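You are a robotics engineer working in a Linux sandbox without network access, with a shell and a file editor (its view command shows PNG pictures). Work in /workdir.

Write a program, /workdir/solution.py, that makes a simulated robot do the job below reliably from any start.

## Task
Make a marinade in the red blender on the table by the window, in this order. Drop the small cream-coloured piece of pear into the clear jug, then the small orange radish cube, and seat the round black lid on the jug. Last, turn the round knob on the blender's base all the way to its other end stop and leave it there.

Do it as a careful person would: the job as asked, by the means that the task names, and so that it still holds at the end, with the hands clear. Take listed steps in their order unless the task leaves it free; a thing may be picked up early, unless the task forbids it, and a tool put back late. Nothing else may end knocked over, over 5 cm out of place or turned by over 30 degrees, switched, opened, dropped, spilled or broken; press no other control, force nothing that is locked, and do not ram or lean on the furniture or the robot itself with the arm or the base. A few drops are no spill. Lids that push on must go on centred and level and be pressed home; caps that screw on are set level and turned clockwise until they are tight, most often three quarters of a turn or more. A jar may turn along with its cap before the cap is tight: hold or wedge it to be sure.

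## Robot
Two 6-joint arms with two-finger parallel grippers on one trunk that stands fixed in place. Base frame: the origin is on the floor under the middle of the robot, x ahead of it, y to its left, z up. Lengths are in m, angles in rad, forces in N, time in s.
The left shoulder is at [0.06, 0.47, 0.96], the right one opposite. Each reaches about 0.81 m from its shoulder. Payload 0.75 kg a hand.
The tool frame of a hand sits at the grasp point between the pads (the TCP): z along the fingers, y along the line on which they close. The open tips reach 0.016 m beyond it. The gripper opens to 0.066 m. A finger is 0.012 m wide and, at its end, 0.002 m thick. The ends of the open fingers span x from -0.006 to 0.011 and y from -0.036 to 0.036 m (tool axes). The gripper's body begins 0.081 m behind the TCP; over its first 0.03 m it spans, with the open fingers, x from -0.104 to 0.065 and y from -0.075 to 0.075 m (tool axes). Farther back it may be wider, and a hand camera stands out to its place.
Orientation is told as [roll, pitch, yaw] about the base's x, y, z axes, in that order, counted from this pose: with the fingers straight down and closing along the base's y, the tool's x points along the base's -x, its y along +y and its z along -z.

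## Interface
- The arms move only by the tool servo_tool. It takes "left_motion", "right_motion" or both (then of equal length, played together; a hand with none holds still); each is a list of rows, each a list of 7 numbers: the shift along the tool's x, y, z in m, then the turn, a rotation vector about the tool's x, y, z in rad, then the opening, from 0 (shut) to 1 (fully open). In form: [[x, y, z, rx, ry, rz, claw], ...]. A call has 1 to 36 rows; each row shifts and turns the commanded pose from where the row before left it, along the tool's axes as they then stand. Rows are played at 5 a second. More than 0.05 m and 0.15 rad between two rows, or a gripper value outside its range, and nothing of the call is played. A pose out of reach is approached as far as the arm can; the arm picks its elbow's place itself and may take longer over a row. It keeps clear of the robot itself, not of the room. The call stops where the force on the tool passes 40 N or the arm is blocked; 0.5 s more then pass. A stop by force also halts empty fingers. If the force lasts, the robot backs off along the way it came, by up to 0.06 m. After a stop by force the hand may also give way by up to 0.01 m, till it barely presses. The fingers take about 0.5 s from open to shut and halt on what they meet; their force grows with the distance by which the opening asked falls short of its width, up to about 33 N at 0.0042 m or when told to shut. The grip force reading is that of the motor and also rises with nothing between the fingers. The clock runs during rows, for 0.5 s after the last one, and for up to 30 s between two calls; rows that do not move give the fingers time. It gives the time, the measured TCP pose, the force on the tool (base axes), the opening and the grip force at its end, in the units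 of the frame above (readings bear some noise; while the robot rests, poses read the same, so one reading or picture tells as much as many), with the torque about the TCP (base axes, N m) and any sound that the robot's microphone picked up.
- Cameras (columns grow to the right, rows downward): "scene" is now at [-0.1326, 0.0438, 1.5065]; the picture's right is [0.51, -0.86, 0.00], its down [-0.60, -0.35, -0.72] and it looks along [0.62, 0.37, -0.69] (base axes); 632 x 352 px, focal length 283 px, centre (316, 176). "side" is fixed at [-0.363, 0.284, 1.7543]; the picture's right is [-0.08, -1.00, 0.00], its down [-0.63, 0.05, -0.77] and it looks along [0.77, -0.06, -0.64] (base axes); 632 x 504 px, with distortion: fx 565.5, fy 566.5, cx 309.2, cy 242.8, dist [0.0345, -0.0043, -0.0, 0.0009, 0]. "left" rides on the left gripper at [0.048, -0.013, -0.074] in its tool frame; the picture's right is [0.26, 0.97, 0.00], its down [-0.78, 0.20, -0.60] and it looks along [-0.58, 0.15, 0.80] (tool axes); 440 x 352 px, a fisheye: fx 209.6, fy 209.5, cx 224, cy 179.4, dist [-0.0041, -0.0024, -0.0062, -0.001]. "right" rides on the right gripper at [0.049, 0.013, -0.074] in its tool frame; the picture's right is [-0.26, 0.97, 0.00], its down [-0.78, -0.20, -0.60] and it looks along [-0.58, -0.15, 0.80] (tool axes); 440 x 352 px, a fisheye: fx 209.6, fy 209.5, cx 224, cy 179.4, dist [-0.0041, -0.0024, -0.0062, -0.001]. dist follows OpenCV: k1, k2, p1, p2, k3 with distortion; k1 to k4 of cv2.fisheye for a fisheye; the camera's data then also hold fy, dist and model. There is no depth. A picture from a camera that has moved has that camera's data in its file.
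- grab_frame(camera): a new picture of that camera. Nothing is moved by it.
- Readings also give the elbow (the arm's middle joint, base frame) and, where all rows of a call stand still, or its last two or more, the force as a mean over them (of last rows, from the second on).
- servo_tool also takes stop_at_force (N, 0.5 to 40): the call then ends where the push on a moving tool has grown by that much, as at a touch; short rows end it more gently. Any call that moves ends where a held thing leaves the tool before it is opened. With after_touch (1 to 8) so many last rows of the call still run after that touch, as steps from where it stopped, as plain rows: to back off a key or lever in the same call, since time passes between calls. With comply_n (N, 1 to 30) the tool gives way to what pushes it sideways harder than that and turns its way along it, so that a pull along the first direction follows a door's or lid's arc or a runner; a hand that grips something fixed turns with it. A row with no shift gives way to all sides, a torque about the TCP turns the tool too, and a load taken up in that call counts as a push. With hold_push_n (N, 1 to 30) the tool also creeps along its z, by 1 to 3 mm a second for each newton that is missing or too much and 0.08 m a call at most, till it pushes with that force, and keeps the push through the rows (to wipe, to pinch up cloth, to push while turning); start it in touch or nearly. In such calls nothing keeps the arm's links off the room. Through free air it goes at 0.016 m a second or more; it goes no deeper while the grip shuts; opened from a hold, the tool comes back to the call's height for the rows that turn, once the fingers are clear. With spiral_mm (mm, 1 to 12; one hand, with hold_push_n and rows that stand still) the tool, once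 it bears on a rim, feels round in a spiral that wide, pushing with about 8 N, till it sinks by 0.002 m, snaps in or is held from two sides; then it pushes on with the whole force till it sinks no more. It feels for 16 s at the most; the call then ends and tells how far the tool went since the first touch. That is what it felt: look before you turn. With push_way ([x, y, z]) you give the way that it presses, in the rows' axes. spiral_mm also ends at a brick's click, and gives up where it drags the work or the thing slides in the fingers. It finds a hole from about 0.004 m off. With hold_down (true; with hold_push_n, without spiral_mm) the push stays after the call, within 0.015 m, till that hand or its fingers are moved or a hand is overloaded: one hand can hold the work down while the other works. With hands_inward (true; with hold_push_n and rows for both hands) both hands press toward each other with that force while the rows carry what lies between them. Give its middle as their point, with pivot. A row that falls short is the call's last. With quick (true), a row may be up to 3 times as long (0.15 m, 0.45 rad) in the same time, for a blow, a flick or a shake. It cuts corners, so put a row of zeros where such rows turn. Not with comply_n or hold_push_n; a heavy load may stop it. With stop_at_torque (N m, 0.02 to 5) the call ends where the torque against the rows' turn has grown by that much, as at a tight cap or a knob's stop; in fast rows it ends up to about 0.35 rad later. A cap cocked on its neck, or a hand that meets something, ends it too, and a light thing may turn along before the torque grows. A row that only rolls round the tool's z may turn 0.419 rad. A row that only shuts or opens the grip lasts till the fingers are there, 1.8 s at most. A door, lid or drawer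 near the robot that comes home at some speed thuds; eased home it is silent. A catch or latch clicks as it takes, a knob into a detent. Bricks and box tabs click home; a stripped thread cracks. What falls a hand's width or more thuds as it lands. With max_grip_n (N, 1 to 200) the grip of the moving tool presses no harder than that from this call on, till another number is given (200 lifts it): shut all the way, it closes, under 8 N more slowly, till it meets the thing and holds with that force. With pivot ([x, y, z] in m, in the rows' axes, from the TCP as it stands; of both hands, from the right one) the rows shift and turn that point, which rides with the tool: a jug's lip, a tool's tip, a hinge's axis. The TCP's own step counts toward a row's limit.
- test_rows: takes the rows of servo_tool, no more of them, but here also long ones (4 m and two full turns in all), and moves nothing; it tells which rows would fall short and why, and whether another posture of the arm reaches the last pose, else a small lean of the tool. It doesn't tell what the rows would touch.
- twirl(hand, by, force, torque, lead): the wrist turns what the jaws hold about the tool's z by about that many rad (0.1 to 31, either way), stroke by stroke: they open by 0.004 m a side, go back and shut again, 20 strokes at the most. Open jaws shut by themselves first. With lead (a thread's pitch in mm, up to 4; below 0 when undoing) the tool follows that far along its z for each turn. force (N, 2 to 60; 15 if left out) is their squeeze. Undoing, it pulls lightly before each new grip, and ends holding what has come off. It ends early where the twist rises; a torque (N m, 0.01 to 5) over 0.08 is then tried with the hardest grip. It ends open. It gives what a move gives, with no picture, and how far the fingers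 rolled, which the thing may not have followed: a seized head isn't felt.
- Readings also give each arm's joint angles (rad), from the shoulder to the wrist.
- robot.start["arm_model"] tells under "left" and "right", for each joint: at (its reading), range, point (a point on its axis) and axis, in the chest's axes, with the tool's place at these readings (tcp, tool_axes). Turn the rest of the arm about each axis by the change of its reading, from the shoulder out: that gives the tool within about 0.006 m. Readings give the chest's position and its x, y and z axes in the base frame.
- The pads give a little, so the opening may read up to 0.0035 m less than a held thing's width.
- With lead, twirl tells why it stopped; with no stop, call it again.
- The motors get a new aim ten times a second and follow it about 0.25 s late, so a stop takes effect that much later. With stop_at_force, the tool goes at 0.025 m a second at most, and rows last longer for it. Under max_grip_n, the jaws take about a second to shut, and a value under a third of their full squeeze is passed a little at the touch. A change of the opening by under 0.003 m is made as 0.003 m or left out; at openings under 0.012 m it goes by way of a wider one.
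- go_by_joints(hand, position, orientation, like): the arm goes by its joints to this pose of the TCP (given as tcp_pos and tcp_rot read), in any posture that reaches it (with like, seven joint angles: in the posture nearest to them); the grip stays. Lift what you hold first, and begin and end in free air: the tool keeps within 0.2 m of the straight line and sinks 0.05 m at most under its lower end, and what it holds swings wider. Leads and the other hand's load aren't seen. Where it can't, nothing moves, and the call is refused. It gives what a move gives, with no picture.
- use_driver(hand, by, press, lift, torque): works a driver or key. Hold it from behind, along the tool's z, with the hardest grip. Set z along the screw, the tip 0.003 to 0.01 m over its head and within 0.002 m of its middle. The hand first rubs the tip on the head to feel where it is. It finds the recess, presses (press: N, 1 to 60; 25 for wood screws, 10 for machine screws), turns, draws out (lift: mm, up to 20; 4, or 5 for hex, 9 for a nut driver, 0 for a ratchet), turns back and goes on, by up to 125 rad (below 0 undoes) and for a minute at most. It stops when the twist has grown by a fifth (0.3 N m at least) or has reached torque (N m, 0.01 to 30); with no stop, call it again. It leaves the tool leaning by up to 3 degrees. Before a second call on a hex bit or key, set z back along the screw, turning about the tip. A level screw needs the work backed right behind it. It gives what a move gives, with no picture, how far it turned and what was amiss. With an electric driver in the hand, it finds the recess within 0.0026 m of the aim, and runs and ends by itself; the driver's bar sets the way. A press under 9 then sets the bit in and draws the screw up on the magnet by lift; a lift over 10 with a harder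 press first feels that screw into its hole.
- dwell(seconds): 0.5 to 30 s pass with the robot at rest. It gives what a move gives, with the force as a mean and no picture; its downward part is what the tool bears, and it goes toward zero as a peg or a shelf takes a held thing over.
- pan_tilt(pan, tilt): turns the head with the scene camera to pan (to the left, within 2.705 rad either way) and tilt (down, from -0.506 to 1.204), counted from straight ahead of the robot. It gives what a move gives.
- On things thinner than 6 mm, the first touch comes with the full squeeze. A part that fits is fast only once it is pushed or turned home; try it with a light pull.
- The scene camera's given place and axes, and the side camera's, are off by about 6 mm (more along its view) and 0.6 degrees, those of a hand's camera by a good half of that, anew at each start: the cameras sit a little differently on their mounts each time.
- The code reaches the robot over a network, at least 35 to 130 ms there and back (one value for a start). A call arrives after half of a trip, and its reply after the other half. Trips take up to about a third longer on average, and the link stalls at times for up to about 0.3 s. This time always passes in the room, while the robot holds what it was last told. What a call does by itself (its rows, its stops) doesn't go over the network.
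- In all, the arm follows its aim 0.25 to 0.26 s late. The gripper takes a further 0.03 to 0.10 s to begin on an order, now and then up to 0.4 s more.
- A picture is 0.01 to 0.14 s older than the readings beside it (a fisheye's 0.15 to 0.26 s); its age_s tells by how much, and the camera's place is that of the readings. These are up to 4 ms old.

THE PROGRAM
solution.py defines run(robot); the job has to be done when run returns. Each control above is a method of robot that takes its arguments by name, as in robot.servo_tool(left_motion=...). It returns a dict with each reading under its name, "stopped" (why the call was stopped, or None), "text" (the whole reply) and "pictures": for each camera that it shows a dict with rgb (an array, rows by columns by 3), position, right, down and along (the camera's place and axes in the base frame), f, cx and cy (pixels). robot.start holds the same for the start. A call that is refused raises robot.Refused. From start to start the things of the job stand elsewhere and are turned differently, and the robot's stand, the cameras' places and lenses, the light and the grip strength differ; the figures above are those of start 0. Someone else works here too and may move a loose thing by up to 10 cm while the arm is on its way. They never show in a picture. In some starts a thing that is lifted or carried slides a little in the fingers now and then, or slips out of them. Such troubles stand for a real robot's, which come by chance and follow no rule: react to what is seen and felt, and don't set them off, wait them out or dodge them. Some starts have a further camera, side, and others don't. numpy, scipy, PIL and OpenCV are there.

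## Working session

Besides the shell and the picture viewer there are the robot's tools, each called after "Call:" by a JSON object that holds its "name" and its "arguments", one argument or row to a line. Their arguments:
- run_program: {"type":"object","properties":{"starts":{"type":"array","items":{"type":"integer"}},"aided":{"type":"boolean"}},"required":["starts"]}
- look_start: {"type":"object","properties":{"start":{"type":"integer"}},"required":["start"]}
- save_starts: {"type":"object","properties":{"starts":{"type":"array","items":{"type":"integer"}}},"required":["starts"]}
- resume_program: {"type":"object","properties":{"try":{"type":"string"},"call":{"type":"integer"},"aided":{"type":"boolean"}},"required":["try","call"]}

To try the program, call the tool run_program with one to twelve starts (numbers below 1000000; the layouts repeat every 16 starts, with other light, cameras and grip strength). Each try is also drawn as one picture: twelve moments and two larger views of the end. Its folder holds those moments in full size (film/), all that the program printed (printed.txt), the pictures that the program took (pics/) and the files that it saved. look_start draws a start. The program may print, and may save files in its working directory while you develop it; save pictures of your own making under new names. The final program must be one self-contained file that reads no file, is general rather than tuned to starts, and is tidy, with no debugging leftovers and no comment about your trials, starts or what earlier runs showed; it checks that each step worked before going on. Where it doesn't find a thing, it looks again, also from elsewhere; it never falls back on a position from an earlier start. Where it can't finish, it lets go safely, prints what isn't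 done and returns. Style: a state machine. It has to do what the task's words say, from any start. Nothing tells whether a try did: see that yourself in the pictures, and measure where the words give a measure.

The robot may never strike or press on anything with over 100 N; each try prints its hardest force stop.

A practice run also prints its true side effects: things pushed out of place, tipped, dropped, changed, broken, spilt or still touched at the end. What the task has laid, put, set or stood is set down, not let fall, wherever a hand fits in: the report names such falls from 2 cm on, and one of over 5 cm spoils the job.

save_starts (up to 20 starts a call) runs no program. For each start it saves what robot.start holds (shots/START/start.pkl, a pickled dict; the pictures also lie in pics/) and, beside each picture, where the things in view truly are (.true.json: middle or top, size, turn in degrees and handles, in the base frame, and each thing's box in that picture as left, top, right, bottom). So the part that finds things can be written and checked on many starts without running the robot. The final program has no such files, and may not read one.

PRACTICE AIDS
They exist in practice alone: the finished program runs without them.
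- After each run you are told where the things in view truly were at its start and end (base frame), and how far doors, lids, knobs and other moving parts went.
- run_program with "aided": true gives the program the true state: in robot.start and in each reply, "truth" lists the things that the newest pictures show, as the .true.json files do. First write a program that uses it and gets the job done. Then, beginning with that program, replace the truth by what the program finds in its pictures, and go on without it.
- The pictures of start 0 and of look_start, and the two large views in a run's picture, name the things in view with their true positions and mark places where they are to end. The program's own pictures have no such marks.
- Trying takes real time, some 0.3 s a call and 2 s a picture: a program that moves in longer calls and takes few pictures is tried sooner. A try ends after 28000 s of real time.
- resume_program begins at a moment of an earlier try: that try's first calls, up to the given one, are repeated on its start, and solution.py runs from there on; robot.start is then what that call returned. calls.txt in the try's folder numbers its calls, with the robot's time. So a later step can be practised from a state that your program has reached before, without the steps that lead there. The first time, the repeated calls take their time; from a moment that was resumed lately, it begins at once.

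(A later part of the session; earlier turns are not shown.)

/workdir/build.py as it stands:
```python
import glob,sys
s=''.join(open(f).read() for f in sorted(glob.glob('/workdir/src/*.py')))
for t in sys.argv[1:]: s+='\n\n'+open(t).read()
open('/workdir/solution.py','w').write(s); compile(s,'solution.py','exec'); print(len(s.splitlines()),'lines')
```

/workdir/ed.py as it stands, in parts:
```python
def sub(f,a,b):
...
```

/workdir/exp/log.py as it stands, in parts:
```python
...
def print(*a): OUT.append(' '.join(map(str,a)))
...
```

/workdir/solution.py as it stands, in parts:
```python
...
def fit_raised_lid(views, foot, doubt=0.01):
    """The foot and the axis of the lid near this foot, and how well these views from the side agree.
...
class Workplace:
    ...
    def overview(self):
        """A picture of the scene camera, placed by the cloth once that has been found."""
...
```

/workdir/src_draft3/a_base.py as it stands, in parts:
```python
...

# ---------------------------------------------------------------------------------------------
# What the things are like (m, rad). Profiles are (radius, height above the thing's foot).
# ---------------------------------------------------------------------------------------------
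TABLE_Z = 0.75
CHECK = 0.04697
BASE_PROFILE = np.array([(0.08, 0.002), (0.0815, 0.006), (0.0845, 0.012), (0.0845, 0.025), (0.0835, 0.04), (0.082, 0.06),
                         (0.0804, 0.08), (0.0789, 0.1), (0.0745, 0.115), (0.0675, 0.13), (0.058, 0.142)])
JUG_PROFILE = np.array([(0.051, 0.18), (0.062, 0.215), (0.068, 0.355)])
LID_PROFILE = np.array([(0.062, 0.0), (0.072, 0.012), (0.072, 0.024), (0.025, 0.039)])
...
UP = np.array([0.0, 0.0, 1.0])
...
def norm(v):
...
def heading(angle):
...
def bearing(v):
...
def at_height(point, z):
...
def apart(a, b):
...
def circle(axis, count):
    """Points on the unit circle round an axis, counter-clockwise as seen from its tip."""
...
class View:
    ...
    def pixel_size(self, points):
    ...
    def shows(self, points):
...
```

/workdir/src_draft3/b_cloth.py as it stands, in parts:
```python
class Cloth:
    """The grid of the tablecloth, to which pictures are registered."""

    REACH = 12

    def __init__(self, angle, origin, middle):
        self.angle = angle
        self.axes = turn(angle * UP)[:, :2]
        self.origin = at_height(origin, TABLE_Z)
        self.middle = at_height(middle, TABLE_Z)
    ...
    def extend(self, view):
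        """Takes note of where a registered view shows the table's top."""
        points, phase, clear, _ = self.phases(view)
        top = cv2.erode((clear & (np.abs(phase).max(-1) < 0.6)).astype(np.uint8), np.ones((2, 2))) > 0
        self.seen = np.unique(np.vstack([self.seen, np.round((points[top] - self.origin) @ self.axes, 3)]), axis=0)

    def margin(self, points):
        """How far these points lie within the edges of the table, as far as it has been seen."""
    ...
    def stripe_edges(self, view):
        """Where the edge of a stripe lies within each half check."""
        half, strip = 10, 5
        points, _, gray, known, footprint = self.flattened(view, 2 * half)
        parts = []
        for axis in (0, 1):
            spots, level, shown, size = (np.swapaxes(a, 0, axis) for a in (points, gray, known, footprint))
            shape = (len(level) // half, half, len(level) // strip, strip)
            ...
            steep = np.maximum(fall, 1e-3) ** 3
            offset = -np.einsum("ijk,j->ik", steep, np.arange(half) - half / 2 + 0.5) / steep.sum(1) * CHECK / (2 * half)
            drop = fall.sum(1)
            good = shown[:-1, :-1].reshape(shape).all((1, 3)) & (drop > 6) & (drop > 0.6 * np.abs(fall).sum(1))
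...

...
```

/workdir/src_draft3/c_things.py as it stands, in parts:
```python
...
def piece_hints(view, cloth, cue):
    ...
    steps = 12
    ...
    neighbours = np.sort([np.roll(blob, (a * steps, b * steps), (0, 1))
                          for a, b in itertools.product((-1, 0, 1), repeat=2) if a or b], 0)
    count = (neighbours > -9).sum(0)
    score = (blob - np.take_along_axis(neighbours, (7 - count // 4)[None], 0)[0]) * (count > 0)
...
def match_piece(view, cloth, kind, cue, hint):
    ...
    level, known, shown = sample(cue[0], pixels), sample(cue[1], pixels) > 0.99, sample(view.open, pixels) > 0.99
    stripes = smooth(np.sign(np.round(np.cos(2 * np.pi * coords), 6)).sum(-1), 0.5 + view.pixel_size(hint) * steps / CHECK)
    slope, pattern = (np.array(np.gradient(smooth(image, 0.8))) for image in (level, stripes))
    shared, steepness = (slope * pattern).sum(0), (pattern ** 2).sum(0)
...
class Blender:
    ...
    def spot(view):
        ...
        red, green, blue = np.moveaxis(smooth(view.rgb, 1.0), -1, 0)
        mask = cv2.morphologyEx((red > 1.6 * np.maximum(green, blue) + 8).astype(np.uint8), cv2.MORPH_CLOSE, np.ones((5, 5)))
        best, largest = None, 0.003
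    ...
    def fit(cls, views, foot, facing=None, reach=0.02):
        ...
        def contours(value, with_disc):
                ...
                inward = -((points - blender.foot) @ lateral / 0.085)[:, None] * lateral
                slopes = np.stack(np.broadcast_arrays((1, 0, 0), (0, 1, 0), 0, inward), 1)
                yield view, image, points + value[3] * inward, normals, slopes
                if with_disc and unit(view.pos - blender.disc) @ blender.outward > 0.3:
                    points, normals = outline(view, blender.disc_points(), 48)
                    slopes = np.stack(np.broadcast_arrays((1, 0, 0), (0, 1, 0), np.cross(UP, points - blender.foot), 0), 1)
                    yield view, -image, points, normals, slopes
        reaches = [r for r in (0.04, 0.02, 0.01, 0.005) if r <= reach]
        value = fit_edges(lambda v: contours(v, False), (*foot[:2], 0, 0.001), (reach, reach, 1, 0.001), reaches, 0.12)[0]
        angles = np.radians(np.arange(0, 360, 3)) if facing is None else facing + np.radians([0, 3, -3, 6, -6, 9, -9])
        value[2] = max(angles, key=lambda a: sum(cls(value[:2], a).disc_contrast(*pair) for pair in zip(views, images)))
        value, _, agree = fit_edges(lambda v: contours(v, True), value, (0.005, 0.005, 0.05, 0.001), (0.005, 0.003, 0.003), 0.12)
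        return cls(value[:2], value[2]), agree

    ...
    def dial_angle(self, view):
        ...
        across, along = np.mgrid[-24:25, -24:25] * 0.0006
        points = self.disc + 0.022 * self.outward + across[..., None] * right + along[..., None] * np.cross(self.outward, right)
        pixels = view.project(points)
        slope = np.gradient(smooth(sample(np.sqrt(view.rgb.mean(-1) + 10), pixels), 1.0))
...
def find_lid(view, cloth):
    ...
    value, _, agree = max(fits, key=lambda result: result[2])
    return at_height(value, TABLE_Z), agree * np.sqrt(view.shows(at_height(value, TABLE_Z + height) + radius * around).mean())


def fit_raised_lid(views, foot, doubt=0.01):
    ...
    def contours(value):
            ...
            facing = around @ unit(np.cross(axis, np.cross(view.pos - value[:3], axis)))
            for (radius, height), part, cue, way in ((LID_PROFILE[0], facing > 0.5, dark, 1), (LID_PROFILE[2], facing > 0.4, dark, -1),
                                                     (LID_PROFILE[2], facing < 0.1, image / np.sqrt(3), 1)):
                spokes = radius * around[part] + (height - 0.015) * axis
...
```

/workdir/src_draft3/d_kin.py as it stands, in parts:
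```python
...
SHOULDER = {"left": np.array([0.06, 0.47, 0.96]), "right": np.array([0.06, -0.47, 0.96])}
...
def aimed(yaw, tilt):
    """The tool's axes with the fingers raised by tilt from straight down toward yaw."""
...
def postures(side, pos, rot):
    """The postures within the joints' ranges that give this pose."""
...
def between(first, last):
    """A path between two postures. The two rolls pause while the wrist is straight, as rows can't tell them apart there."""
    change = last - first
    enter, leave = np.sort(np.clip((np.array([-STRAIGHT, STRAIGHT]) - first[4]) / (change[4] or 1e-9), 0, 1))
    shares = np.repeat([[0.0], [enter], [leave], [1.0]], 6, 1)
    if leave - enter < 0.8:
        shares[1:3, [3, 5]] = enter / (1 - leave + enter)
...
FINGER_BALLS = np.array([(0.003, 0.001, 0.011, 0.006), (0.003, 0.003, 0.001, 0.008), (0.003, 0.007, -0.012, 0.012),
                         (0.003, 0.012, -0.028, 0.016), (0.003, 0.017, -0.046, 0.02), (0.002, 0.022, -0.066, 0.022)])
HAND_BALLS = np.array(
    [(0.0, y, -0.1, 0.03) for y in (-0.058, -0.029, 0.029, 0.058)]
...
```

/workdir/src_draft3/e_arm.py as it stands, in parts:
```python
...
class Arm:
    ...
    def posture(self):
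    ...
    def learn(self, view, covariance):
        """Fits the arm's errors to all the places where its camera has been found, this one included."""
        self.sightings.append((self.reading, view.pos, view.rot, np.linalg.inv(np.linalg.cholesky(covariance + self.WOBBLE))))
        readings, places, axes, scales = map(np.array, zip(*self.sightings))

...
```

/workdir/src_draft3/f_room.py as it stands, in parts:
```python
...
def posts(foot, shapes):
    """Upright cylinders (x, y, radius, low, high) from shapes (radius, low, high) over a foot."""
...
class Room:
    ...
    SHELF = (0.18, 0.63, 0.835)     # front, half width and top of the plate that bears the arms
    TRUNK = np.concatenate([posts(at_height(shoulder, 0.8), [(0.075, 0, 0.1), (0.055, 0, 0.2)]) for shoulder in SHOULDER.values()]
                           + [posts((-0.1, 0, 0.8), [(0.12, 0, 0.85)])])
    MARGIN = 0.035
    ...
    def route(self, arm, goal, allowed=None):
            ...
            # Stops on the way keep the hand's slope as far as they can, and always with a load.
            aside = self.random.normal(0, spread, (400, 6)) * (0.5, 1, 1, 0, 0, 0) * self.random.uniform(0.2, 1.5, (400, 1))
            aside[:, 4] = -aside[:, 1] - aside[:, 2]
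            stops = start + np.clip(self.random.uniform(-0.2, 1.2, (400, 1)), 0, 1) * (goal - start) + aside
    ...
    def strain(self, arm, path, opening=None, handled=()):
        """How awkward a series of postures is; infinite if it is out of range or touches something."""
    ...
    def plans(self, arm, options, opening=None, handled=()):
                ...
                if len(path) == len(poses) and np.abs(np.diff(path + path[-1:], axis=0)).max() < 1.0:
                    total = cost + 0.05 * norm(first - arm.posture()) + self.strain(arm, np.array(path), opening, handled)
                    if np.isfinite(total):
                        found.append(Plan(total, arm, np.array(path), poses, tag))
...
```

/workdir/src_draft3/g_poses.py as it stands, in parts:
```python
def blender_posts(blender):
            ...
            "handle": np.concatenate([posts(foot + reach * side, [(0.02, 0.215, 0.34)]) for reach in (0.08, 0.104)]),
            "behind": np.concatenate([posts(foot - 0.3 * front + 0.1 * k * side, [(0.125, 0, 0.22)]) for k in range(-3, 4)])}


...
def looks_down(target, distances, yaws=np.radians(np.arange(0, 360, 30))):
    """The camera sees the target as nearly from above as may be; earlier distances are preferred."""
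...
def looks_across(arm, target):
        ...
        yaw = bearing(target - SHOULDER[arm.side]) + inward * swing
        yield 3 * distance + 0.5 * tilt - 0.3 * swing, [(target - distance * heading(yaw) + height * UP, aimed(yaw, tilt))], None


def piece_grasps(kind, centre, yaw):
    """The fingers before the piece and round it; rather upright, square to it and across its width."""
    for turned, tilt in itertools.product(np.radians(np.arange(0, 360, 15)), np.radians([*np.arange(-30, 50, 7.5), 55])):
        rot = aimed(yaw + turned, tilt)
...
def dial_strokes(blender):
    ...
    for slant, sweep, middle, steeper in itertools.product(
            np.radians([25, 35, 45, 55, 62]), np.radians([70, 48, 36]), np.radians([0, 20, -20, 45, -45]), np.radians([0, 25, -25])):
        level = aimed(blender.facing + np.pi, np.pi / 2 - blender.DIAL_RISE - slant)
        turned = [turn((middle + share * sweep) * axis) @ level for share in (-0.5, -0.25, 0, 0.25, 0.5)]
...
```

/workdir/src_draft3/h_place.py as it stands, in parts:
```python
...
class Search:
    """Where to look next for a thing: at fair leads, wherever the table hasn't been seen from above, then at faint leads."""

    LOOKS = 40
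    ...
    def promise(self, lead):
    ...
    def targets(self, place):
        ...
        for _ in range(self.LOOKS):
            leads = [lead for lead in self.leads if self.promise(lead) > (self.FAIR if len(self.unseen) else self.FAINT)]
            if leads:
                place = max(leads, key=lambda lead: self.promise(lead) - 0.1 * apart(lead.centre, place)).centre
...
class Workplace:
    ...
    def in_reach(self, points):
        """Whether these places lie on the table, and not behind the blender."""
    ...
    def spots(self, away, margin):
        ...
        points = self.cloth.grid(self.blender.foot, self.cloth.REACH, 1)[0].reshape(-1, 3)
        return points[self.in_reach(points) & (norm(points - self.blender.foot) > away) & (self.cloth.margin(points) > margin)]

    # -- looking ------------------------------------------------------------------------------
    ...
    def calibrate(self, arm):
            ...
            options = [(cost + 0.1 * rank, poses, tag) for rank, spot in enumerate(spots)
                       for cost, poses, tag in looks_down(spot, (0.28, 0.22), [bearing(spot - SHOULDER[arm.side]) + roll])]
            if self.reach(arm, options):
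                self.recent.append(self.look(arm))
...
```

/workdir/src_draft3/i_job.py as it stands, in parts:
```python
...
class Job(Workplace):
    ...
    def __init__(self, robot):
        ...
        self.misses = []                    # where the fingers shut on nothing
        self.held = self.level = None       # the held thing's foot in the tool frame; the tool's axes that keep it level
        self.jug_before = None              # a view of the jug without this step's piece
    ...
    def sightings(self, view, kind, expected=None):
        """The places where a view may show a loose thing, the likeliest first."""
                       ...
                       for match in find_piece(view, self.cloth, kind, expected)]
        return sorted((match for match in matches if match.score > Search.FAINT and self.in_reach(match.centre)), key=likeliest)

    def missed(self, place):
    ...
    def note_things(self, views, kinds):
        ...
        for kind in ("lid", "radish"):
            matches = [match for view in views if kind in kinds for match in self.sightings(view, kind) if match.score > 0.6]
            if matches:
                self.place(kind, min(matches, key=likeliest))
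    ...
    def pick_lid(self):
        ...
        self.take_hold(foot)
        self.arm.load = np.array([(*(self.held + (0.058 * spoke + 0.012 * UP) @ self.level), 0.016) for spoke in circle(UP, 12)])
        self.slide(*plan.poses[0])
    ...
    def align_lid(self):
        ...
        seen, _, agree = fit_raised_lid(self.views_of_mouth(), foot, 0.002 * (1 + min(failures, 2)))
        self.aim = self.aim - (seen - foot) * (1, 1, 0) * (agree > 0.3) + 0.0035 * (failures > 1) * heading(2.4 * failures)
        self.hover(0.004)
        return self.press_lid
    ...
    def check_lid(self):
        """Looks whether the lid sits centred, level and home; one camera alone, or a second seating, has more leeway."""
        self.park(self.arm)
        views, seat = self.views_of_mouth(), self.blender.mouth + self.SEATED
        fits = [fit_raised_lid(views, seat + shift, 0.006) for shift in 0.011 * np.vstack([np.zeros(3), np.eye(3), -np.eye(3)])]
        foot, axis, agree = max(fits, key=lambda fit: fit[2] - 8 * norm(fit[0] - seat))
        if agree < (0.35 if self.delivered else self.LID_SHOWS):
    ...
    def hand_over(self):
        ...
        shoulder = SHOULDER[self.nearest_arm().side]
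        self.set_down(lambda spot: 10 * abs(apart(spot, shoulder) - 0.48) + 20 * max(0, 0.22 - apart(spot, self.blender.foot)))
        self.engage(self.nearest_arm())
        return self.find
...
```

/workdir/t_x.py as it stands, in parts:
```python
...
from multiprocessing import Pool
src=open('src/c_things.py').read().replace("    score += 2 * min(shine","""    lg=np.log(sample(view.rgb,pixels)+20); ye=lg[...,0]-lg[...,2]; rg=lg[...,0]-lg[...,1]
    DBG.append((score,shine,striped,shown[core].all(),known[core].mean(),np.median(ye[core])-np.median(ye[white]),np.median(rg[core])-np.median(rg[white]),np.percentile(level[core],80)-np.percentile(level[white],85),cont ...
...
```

```bash
cd /workdir && cat ed.py && cat > tidy1.py <<'EOF'
from ed import sub
sub('src/a_base.py','''(0.0835, 0.04), (0.082, 0.06),
                         (0.0804, 0.08),''','''(0.0835, 0.04),
                         (0.082, 0.06), (0.0804, 0.08),''')
sub('src/b_cloth.py','''            offset = -np.einsum("ijk,j->ik", steep, np.arange(half) - half / 2 + 0.5) / steep.sum(1) * CHECK / (2 * half)
''','''            offset = (-np.einsum("ijk,j->ik", steep, np.arange(half) - half / 2 + 0.5) / steep.sum(1)
                      * CHECK / (2 * half))
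''')
sub('src/b_cloth.py','''class Cloth:
''','''# ---------------------------------------------------------------------------------------------
# The tablecloth as a ruler
# ---------------------------------------------------------------------------------------------
class Cloth:
''')
f='src/c_things.py'
sub(f,'''6)).sum(-1), 0.5 + view.pixel_size(hint) * steps / CHECK)''','''6)).sum(-1),
                     0.5 + view.pixel_size(hint) * steps / CHECK)''')
sub(f,'''.astype(np.uint8), cv2.MORPH_CLOSE, np.ones((5, 5)))''','''.astype(np.uint8),
                                cv2.MORPH_CLOSE, np.ones((5, 5)))''')
sub(f,'''np.stack(np.broadcast_arrays((1, 0, 0), (0, 1, 0), np.cross(UP, points - blender.foot), 0), 1)''','''np.stack(np.broadcast_arrays(
                        (1, 0, 0), (0, 1, 0), np.cross(UP, points - blender.foot), 0), 1)''')
sub(f,'''(*foot[:2], 0, 0.001), (reach, reach, 1, 0.001), reaches, 0.12)[0]''','''(*foot[:2], 0, 0.001), (reach, reach, 1, 0.001),
                          reaches, 0.12)[0]''')
sub(f,'''(0.005, 0.005, 0.05, 0.001), (0.005, 0.003, 0.003), 0.12)''','''(0.005, 0.005, 0.05, 0.001),
                                    (0.005, 0.003, 0.003), 0.12)''')
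sub(f,'''        points = self.disc + 0.022 * self.outward + across[..., None] * right + along[..., None] * np.cross(self.outward, right)
''','''        points = (self.disc + 0.022 * self.outward
                  + across[..., None] * right + along[..., None] * np.cross(self.outward, right))
''')
sub(f,'''    return at_height(value, TABLE_Z), agree * np.sqrt(view.shows(at_height(value, TABLE_Z + height) + radius * around).mean())
''','''    return (at_height(value, TABLE_Z),
            agree * np.sqrt(view.shows(at_height(value, TABLE_Z + height) + radius * around).mean()))
''')
sub(f,'''facing > 0.5, dark, 1), (LID_PROFILE[2], facing > 0.4, dark, -1),''','''facing > 0.5, dark, 1),
                                                     (LID_PROFILE[2], facing > 0.4, dark, -1),''')
sub('src/d_kin.py','''    """A path between two postures. The two rolls pause while the wrist is straight, as rows can't tell them apart there."""
''','''    """A path between two postures.

    The two rolls pause while the wrist is straight, as rows can't tell them apart there.
    """
''')
sub('src/e_arm.py','''view.pos, view.rot, np.linalg.inv(np.linalg.cholesky(''','''view.pos, view.rot,
                               np.linalg.inv(np.linalg.cholesky(''')
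f='src/f_room.py'
sub(f,'''(0.055, 0, 0.2)]) for shoulder in SHOULDER.values()]
                           + [posts(''','''(0.055, 0, 0.2)])
                            for shoulder in SHOULDER.values()] + [posts(''')
sub(f,'''            aside = self.random.normal(0, spread, (400, 6)) * (0.5, 1, 1, 0, 0, 0) * self.random.uniform(0.2, 1.5, (400, 1))
''','''            aside = (self.random.normal(0, spread, (400, 6)) * (0.5, 1, 1, 0, 0, 0)
                     * self.random.uniform(0.2, 1.5, (400, 1)))
''')
sub(f,'''                    total = cost + 0.05 * norm(first - arm.posture()) + self.strain(arm, np.array(path), opening, handled)
''','''                    total = (cost + 0.05 * norm(first - arm.posture())
                             + self.strain(arm, np.array(path), opening, handled))
''')
f='src/g_poses.py'
sub(f,'''[(0.125, 0, 0.22)]) for k in range(-3, 4)])}''','''[(0.125, 0, 0.22)])
                                      for k in range(-3, 4)])}''')
sub(f,'''        yield 3 * distance + 0.5 * tilt - 0.3 * swing, [(target - distance * heading(yaw) + height * UP, aimed(yaw, tilt))], None
''','''        yield (3 * distance + 0.5 * tilt - 0.3 * swing,
               [(target - distance * heading(yaw) + height * UP, aimed(yaw, tilt))], None)
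''')
sub(f,'''itertools.product(np.radians(np.arange(0, 360, 15)), np.radians([*np.arange(-30, 50, 7.5), 55])):''','''itertools.product(
            np.radians(np.arange(0, 360, 15)), np.radians([*np.arange(-30, 50, 7.5), 55])):''')
sub(f,'''np.radians([70, 48, 36]), np.radians([0, 20, -20, 45, -45]),''','''np.radians([70, 48, 36]),
            np.radians([0, 20, -20, 45, -45]),''')
f='src/h_place.py'
sub(f,'''    """Where to look next for a thing: at fair leads, wherever the table hasn't been seen from above, then at faint leads."""
''','''    """Where to look next for a thing: at fair leads, at what hasn't been seen from above, then at faint leads."""
''')
sub(f,'''[lead for lead in self.leads if self.promise(lead)''','''[lead for lead in self.leads
                     if self.promise(lead)''')
sub(f,''' > away) & (self.cloth.margin(points) > margin)]''',''' > away)
                      & (self.cloth.margin(points) > margin)]''')
sub(f,'''looks_down(spot, (0.28, 0.22), [bearing(spot - SHOULDER[arm.side]) + roll])]''','''looks_down(spot, (0.28, 0.22),
                                                          [bearing(spot - SHOULDER[arm.side]) + roll])]''')
f='src/i_job.py'
sub(f,'''# the held thing's foot in the tool frame; the tool's axes that keep it level''','''# the held thing's foot in the tool frame; tool axes that keep it level''')
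sub(f,'''and self.in_reach(match.centre)), key=likeliest)''','''and self.in_reach(match.centre)),
                      key=likeliest)''')
sub(f,'''if kind in kinds for match in self.sightings(view, kind) if''','''if kind in kinds
                       for match in self.sightings(view, kind) if''')
sub(f,''', 0.016) for spoke in circle(UP, 12)])''',''', 0.016)
                                  for spoke in circle(UP, 12)])''')
sub(f,'''        self.aim = self.aim - (seen - foot) * (1, 1, 0) * (agree > 0.3) + 0.0035 * (failures > 1) * heading(2.4 * failures)
''','''        self.aim = (self.aim - (seen - foot) * (1, 1, 0) * (agree > 0.3)
                    + 0.0035 * (failures > 1) * heading(2.4 * failures))
''')
sub(f,'''"""Looks whether the lid sits centred, level and home; one camera alone, or a second seating, has more leeway."""''','''"""Looks whether the lid sits centred, level and home; one camera alone or a second seating has more leeway."""''')
sub(f,'''seat + shift, 0.006) for shift in''','''seat + shift, 0.006)
                for shift in''')
sub(f,''' - 0.48) + 20 * max(0, 0.22 - apart(spot, self.blender.foot)))''',''' - 0.48)
                      + 20 * max(0, 0.22 - apart(spot, self.blender.foot)))''')
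import glob
for p in sorted(glob.glob('src/*.py')):
    s=open(p).read().strip('\n')+'\n'
    open(p,'w').write(s if p.endswith('a_base.py') else '\n\n'+s)
EOF
python3 tidy1.py && python3 build.py && awk 'length>120{print FILENAME":"FNR": "$0}' solution.py
cat > t_same.py <<'EOF'
import ast,glob,re
def tree(d):
    t=ast.parse(''.join(open(f).read() for f in sorted(glob.glob(d+'/*.py'))))
    for n in ast.walk(t):
        if isinstance(n,(ast.FunctionDef,ast.ClassDef,ast.Module)) and ast.get_docstring(n): n.body=n.body[1:]
    return ast.dump(t)
print('same logic:',tree('src')==tree('src_draft3'))
s=open('solution.py').read()
print('3 blank lines:',len(re.findall(r'\n\n\n\n',s)),'trailing:',len(re.findall(r' \n',s)))
print([m.start() for m in re.finditer(r'[^\n]\n\n?(?=(def |class |# -{50}))',s) if not s[:m.start()+1].splitlines()[-1].startswith('#')])
EOF
python3 t_same.py; grep -n -i -E "open\(|truth|pickle|savez|imwrite|debug|trial|earlier run" solution.py; python3 -m pyflakes solution.py 2>&1 | head; python3 -m pycodestyle --max-line-length=120 solution.py 2>&1 | head
```

```text
def sub(f,a,b):
    f='/workdir/'+f; s=open(f).read(); assert s.count(a)==1,(f,a,s.count(a)); open(f,'w').write(s.replace(a,b))
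1914 lines
solution.py:1901:         on_jug = kind == "lid" and fit_raised_lid([self.overview()], self.blender.mouth + self.SEATED)[2] > self.LID_SHOWS
same logic: True
3 blank lines: 0 trailing: 0
[588]
python3.13: No module named pyflakes
python3.13: No module named pycodestyle
```

```bash
cd /workdir && python3 - <<'EOF'
from ed import sub
sub('src/i_job.py','''        on_jug = kind == "lid" and fit_raised_lid([self.overview()], self.blender.mouth + self.SEATED)[2] > self.LID_SHOWS
''','''        on_jug = (kind == "lid"
                  and fit_raised_lid([self.overview()], self.blender.mouth + self.SEATED)[2] > self.LID_SHOWS)
''')
EOF
python3 build.py && awk 'length>120' solution.py; python3 t_same.py; tail -5 solution.py; cp -r src src_draft4
```

```text
1915 lines
same logic: True
3 blank lines: 0 trailing: 0
[588]
        return self.finish


def run(robot):
    Job(robot).run()
```

Call:
{"name": "run_program", "arguments": {
  "starts": [208,209,210,211,212,213,214,215,216,217,218,219]
}}

```text
start 208: the program ran to its end; ended at 270 s after 169 calls; force stops 0; side effects: none; picture: runs/045_start208/film.png
truly, at the start (base frame, m): pear piece middle [0.291, 0.122, 0.759], turned -16.0 degrees; blender jug middle [0.511, 0.121, 1.003], turned -85.0 degrees; radish cube middle [0.362, 0.113, 0.76], turned 23.0 degrees; blender lid middle [0.354, 0.336, 0.769], turned 72.0 degrees; blender speed dial middle [0.416, 0.137, 0.835], turned to 0.0 degrees (shut 0.0, open 120.0)
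truly, at the end (base frame, m): pear piece middle [0.543, 0.14, 0.941], turned 167.0 degrees; blender jug middle [0.511, 0.121, 1.003], turned -85.0 degrees; radish cube middle [0.509, 0.181, 0.937], turned -87.0 degrees; blender lid middle [0.511, 0.147, 1.112], turned 66.0 degrees; blender speed dial middle [0.416, 0.137, 0.835], turned to 120.0 degrees (shut 0.0, open 120.0)
truly, parts that move: blender speed dial turns from 0 (shut) to 120 (open) degrees: 0 at the start, 0 to 120 on the way, 120 at the end; blender drive turns from 0 (shut) to 180 (open) degrees: 0 at the start, 0 to 0 on the way, 0 at the end
The job is done.

start 209: the program ran to its end; ended at 247 s after 168 calls; force stops 1, the hardest at 40 N; side effects: none; picture: runs/045_start209/film.png
truly, at the start (base frame, m): pear piece middle [0.365, 0.144, 0.759], turned 101.0 degrees; blender jug middle [0.573, 0.006, 1.003], turned -95.0 degrees; radish cube middle [0.34, -0.041, 0.76], turned 114.0 degrees; blender lid middle [0.543, 0.317, 0.769], turned 179.0 degrees; blender speed dial middle [0.483, 0.038, 0.835], turned to 0.0 degrees (shut 0.0, open 120.0)
truly, at the end (base frame, m): pear piece middle [0.581, 0.06, 0.939], turned -88.0 degrees; blender jug middle [0.573, 0.005, 1.003], turned -95.0 degrees; radish cube middle [0.568, 0.031, 0.944], turned -5.0 degrees; blender lid middle [0.572, 0.031, 1.112], turned 155.0 degrees; blender speed dial middle [0.483, 0.038, 0.835], turned to 120.0 degrees (shut 0.0, open 120.0)
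truly, parts that move: blender speed dial turns from 0 (shut) to 120 (open) degrees: 0 at the start, 0 to 120 on the way, 120 at the end; blender drive turns from 0 (shut) to 180 (open) degrees: 0 at the start, 0 to 0 on the way, 0 at the end
The job is done.

start 210: the program ran to its end; ended at 251 s after 163 calls; force stops 0; side effects: none; picture: runs/045_start210/film.png
truly, at the start (base frame, m): pear piece middle [0.294, 0.178, 0.759], turned -164.0 degrees; blender jug middle [0.515, 0.08, 1.003], turned -93.0 degrees; radish cube middle [0.352, 0.074, 0.76], turned 13.0 degrees; blender lid middle [0.493, 0.302, 0.769], turned -160.0 degrees; blender speed dial middle [0.424, 0.11, 0.835], turned to 0.0 degrees (shut 0.0, open 120.0)
truly, at the end (base frame, m): pear piece middle [0.545, 0.098, 0.937], turned -165.0 degrees; blender jug middle [0.515, 0.08, 1.003], turned -94.0 degrees; radish cube middle [0.486, 0.121, 0.935], turned -32.0 degrees; blender lid middle [0.517, 0.102, 1.112], turned -177.0 degrees; blender speed dial middle [0.424, 0.111, 0.835], turned to 120.0 degrees (shut 0.0, open 120.0)
truly, parts that move: blender speed dial turns from 0 (shut) to 120 (open) degrees: 0 at the start, 0 to 120 on the way, 120 at the end; blender drive turns from 0 (shut) to 180 (open) degrees: 0 at the start, 0 to 0 on the way, 0 at the end
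The job is done.

start 211: the program ran to its end; ended at 299 s after 183 calls; force stops 0; side effects: none; picture: runs/045_start211/film.png
truly, at the start (base frame, m): pear piece middle [0.329, 0.139, 0.759], turned -96.0 degrees; blender jug middle [0.458, 0.071, 1.003], turned -91.0 degrees; radish cube middle [0.336, -0.052, 0.76], turned -120.0 degrees; blender lid middle [0.366, 0.342, 0.769], turned -28.0 degrees; blender speed dial middle [0.365, 0.097, 0.835], turned to 0.0 degrees (shut 0.0, open 120.0)
truly, at the end (base frame, m): pear piece middle [0.491, 0.08, 0.936], turned -113.0 degrees; blender jug middle [0.458, 0.071, 1.003], turned -90.0 degrees; radish cube middle [0.471, 0.096, 0.941], turned -127.0 degrees; blender lid middle [0.46, 0.096, 1.112], turned -55.0 degrees; blender speed dial middle [0.365, 0.096, 0.835], turned to 120.0 degrees (shut 0.0, open 120.0)
truly, parts that move: blender speed dial turns from 0 (shut) to 120 (open) degrees: 0 at the start, 0 to 120 on the way, 120 at the end; blender drive turns from 0 (shut) to 180 (open) degrees: 0 at the start, 0 to 64959.4 on the way, 64959.4 at the end
pick_lid: the left hand has lost what it held
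The job is done.

start 212: the program ran to its end; ended at 248 s after 158 calls; force stops 0; side effects: none; picture: runs/045_start212/film.png
truly, at the start (base frame, m): pear piece middle [0.31, 0.127, 0.759], turned -140.0 degrees; blender jug middle [0.453, 0.052, 1.003], turned -97.0 degrees; radish cube middle [0.327, 0.078, 0.76], turned -154.0 degrees; blender lid middle [0.403, 0.323, 0.769], turned -118.0 degrees; blender speed dial middle [0.364, 0.087, 0.835], turned to 0.0 degrees (shut 0.0, open 120.0)
truly, at the end (base frame, m): pear piece middle [0.469, 0.047, 0.936], turned -160.0 degrees; blender jug middle [0.453, 0.052, 1.003], turned -97.0 degrees; radish cube middle [0.451, 0.067, 0.944], turned -139.0 degrees; blender lid middle [0.453, 0.077, 1.112], turned -140.0 degrees; blender speed dial middle [0.364, 0.087, 0.835], turned to 120.0 degrees (shut 0.0, open 120.0)
truly, parts that move: blender speed dial turns from 0 (shut) to 120 (open) degrees: 0 at the start, 0 to 120 on the way, 120 at the end; blender drive turns from 0 (shut) to 180 (open) degrees: 0 at the start, 0 to 61461.4 on the way, 61461.4 at the end
The job is done.

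start 213: the program ran to its end; ended at 252 s after 161 calls; force stops 0; side effects: none; picture: runs/045_start213/film.png
truly, at the start (base frame, m): pear piece middle [0.302, 0.121, 0.759], turned 3.0 degrees; blender jug middle [0.467, 0.098, 1.003], turned -83.0 degrees; radish cube middle [0.295, -0.03, 0.76], turned 129.0 degrees; blender lid middle [0.317, 0.335, 0.769], turned 89.0 degrees; blender speed dial middle [0.372, 0.113, 0.835], turned to 0.0 degrees (shut 0.0, open 120.0)
truly, at the end (base frame, m): pear piece middle [0.495, 0.135, 0.935], turned -67.0 degrees; blender jug middle [0.467, 0.098, 1.003], turned -83.0 degrees; radish cube middle [0.484, 0.097, 0.938], turned 126.0 degrees; blender lid middle [0.462, 0.122, 1.112], turned 75.0 degrees; blender speed dial middle [0.372, 0.112, 0.835], turned to 120.0 degrees (shut 0.0, open 120.0)
truly, parts that move: blender speed dial turns from 0 (shut) to 120 (open) degrees: 0 at the start, 0 to 120 on the way, 120 at the end; blender drive turns from 0 (shut) to 180 (open) degrees: 0 at the start, 0 to 0 on the way, 0 at the end
The job is done.

start 214: the program ran to its end; ended at 427 s after 240 calls; force stops 0; side effects: none; picture: runs/045_start214/film.png
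truly, at the start (base frame, m): pear piece middle [0.469, -0.013, 0.759], turned -15.0 degrees; blender jug middle [0.579, -0.14, 1.003], turned -137.0 degrees; radish cube middle [0.534, 0.026, 0.76], turned 9.0 degrees; blender lid middle [0.658, 0.151, 0.769], turned -65.0 degrees; blender speed dial middle [0.535, -0.055, 0.835], turned to 0.0 degrees (shut 0.0, open 120.0)
truly, at the end (base frame, m): pear piece middle [0.611, -0.095, 0.936], turned 141.0 degrees; blender jug middle [0.579, -0.14, 1.003], turned -138.0 degrees; radish cube middle [0.584, -0.154, 0.937], turned -122.0 degrees; blender lid middle [0.594, -0.122, 1.112], turned -107.0 degrees; blender speed dial middle [0.535, -0.055, 0.835], turned to 120.0 degrees (shut 0.0, open 120.0)
truly, parts that move: blender speed dial turns from 0 (shut) to 120 (open) degrees: 0 at the start, 0 to 120 on the way, 120 at the end; blender drive turns from 0 (shut) to 180 (open) degrees: 0 at the start, 0 to 0 on the way, 0 at the end
The job is done.

start 215: the program ran to its end; ended at 263 s after 166 calls; force stops 0; side effects: none; picture: runs/045_start215/film.png
truly, at the start (base frame, m): pear piece middle [0.297, 0.079, 0.759], turned 81.0 degrees; blender jug middle [0.584, 0.075, 1.003], turned -90.0 degrees; radish cube middle [0.357, -0.035, 0.76], turned 63.0 degrees; blender lid middle [0.336, 0.303, 0.769], turned -7.0 degrees; blender speed dial middle [0.491, 0.1, 0.835], turned to 0.0 degrees (shut 0.0, open 120.0)
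truly, at the end (base frame, m): pear piece middle [0.609, 0.118, 0.938], turned -144.0 degrees; blender jug middle [0.584, 0.075, 1.003], turned -90.0 degrees; radish cube middle [0.595, 0.091, 0.942], turned 128.0 degrees; blender lid middle [0.581, 0.098, 1.112], turned -12.0 degrees; blender speed dial middle [0.491, 0.1, 0.835], turned to 120.0 degrees (shut 0.0, open 120.0)
truly, parts that move: blender speed dial turns from 0 (shut) to 120 (open) degrees: 0 at the start, 0 to 120 on the way, 120 at the end; blender drive turns from 0 (shut) to 180 (open) degrees: 0 at the start, 0 to 64970.2 on the way, 64970.2 at the end
The job is done.

start 216: the program ran to its end; ended at 242 s after 157 calls; force stops 0; side effects: none; picture: runs/045_start216/film.png
truly, at the start (base frame, m): pear piece middle [0.256, 0.281, 0.759], turned -82.0 degrees; blender jug middle [0.52, 0.206, 1.003], turned -83.0 degrees; radish cube middle [0.351, 0.026, 0.76], turned -39.0 degrees; blender lid middle [0.413, 0.534, 0.769], turned -54.0 degrees; blender speed dial middle [0.425, 0.219, 0.835], turned to 0.0 degrees (shut 0.0, open 120.0)
truly, at the end (base frame, m): pear piece middle [0.549, 0.252, 0.939], turned 30.0 degrees; blender jug middle [0.52, 0.206, 1.003], turned -83.0 degrees; radish cube middle [0.547, 0.22, 0.937], turned -17.0 degrees; blender lid middle [0.518, 0.233, 1.112], turned -92.0 degrees; blender speed dial middle [0.425, 0.219, 0.835], turned to 120.0 degrees (shut 0.0, open 120.0)
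truly, parts that move: blender speed dial turns from 0 (shut) to 120 (open) degrees: 0 at the start, 0 to 120 on the way, 120 at the end; blender drive turns from 0 (shut) to 180 (open) degrees: 0 at the start, 0 to 96795.4 on the way, 96795.4 at the end; window table call bell button slides from 0 (shut) to 2 (open) mm: -0 at the start, -0 to -0 on the way, -0 at the end
The job is done.

start 217: the program ran to its end; ended at 250 s after 158 calls; force stops 0; side effects: none; picture: runs/045_start217/film.png
truly, at the start (base frame, m): pear piece middle [0.346, 0.143, 0.759], turned 28.0 degrees; blender jug middle [0.552, 0.146, 1.003], turned -84.0 degrees; radish cube middle [0.366, -0.045, 0.76], turned -89.0 degrees; blender lid middle [0.309, 0.358, 0.769], turned -5.0 degrees; blender speed dial middle [0.457, 0.162, 0.835], turned to 0.0 degrees (shut 0.0, open 120.0)
truly, at the end (base frame, m): pear piece middle [0.586, 0.167, 0.941], turned -12.0 degrees; blender jug middle [0.552, 0.146, 1.003], turned -84.0 degrees; radish cube middle [0.561, 0.163, 0.942], turned 1.0 degrees; blender lid middle [0.549, 0.17, 1.112], turned -14.0 degrees; blender speed dial middle [0.457, 0.161, 0.835], turned to 120.0 degrees (shut 0.0, open 120.0)
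truly, parts that move: blender speed dial turns from 0 (shut) to 120 (open) degrees: 0 at the start, 0 to 120 on the way, 120 at the end; blender drive turns from 0 (shut) to 180 (open) degrees: 0 at the start, 0 to 67486.6 on the way, 67486.6 at the end
The job is done.

start 218: the program ran to its end; ended at 323 s after 210 calls; force stops 0; side effects: none; picture: runs/045_start218/film.png
truly, at the start (base frame, m): pear piece middle [0.356, -0.001, 0.759], turned 73.0 degrees; blender jug middle [0.549, 0.084, 1.003], turned -92.0 degrees; radish cube middle [0.402, 0.185, 0.76], turned 128.0 degrees; blender lid middle [0.365, 0.319, 0.769], turned 102.0 degrees; blender speed dial middle [0.457, 0.112, 0.835], turned to 0.0 degrees (shut 0.0, open 120.0)
truly, at the end (base frame, m): pear piece middle [0.579, 0.091, 0.935], turned -123.0 degrees; blender jug middle [0.549, 0.084, 1.003], turned -92.0 degrees; radish cube middle [0.564, 0.111, 0.941], turned 148.0 degrees; blender lid middle [0.552, 0.109, 1.112], turned 99.0 degrees; blender speed dial middle [0.457, 0.112, 0.835], turned to 120.0 degrees (shut 0.0, open 120.0)
truly, parts that move: blender speed dial turns from 0 (shut) to 120 (open) degrees: 0 at the start, 0 to 120 on the way, 120 at the end; blender drive turns from 0 (shut) to 180 (open) degrees: 0 at the start, 0 to 61155.4 on the way, 61155.4 at the end
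carry_lid: the left hand has lost what it held
pick_lid: the left hand has lost what it held
The job is done.

start 219: the program ran to its end; ended at 300 s after 197 calls; force stops 0; side effects: none; picture: runs/045_start219/film.png
truly, at the start (base frame, m): pear piece middle [0.273, 0.038, 0.759], turned 165.0 degrees; blender jug middle [0.5, 0.075, 1.003], turned -92.0 degrees; radish cube middle [0.309, -0.093, 0.76], turned -87.0 degrees; blender lid middle [0.409, 0.432, 0.769], turned -165.0 degrees; blender speed dial middle [0.409, 0.104, 0.835], turned to 0.0 degrees (shut 0.0, open 120.0)
truly, at the end (base frame, m): pear piece middle [0.533, 0.083, 0.937], turned -58.0 degrees; blender jug middle [0.5, 0.073, 1.003], turned -91.0 degrees; radish cube middle [0.519, 0.103, 0.94], turned -27.0 degrees; blender lid middle [0.498, 0.098, 1.112], turned -175.0 degrees; blender speed dial middle [0.408, 0.1, 0.835], turned to 120.0 degrees (shut 0.0, open 120.0)
truly, parts that move: blender speed dial turns from 0 (shut) to 120 (open) degrees: 0 at the start, 0 to 120 on the way, 120 at the end; blender drive turns from 0 (shut) to 180 (open) degrees: 0 at the start, 0 to 0 on the way, 0 at the end
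pick_lid: the left hand has lost what it held
The job is done.
```

```bash
cd /workdir && ls runs/045_start209 runs/045_start209/film; tail -12 runs/045_start209/calls.txt | cut -c1-260; grep -n -i -E "stop" runs/045_start209/calls.txt | cut -c1-260
cat > t_res.py <<'EOF'
import numpy as np,sys
rows=[l.split() for l in sys.stdin if l.strip()]
for r in rows:
    n=r[0]; jx,jy,t,lx,ly,px,py,rx,ry=map(float,r[1:])
    ax=np.array([jx,jy])-0.025*np.array([np.cos(np.radians(t)),np.sin(np.radians(t))])
    print(n,'lid off axis %.1f mm'%(1e3*np.hypot(*(ax-(lx,ly)))),' pear %.0f mm, radish %.0f mm from axis'%(1e3*np.hypot(*(ax-(px,py))),1e3*np.hypot(*(ax-(rx,ry)))))
EOF
python3 t_res.py <<'EOF'
208 .511 .121 -85 .511 .147 .543 .14 .509 .181
209 .573 .005 -95 .572 .031 .581 .06 .568 .031
210 .515 .08 -94 .517 .102 .545 .098 .486 .121
211 .458 .071 -90 .46 .096 .491 .08 .471 .096
212 .453 .052 -97 .453 .077 .469 .047 .451 .067
213 .467 .098 -83 .462 .122 .495 .135 .484 .097
214 .579 -.14 -138 .594 -.122 .611 -.095 .584 -.154
215 .584 .075 -90 .581 .098 .609 .118 .595 .091
216 .52 .206 -83 .518 .233 .549 .252 .547 .22
217 .552 .146 -84 .549 .17 .586 .167 .561 .163
218 .549 .084 -92 .552 .109 .579 .091 .564 .111
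219 .5 .073 -91 .498 .098 .533 .083 .519 .103
EOF
```

```text
runs/045_start209:
calls.txt
film
film.png
pics
printed.txt
solution.py

runs/045_start209/film:
00_0s.png
01_12s.png
02_32s.png
03_53s.png
04_71s.png
05_89s.png
06_97s.png
07_118s.png
08_145s.png
09_173s.png
10_205s.png
11_247s.png
157 229.8 s servo_tool
158 231.5 s servo_tool
159 232.7 s servo_tool
160 233.5 s servo_tool
161 233.6 s grab_frame
162 235.8 s servo_tool
163 236.5 s servo_tool
164 236.6 s grab_frame
165 236.9 s grab_frame
166 244.3 s servo_tool
167 245.5 s servo_tool
168 246.7 s servo_tool
208 lid off axis 2.4 mm  pear 35 mm, radish 35 mm from axis
209 lid off axis 3.4 mm  pear 31 mm, radish 7 mm from axis
210 lid off axis 3.0 mm  pear 29 mm, radish 35 mm from axis
211 lid off axis 2.0 mm  pear 37 mm, radish 13 mm from axis
212 lid off axis 3.1 mm  pear 33 mm, radish 11 mm from axis
213 lid off axis 2.1 mm  pear 33 mm, radish 33 mm from axis
214 lid off axis 3.8 mm  pear 31 mm, radish 34 mm from axis
215 lid off axis 3.6 mm  pear 31 mm, radish 14 mm from axis
216 lid off axis 2.4 mm  pear 38 mm, radish 32 mm from axis
217 lid off axis 0.9 mm  pear 37 mm, radish 14 mm from axis
218 lid off axis 2.1 mm  pear 34 mm, radish 14 mm from axis
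219 lid off axis 2.4 mm  pear 36 mm, radish 19 mm from axis
```

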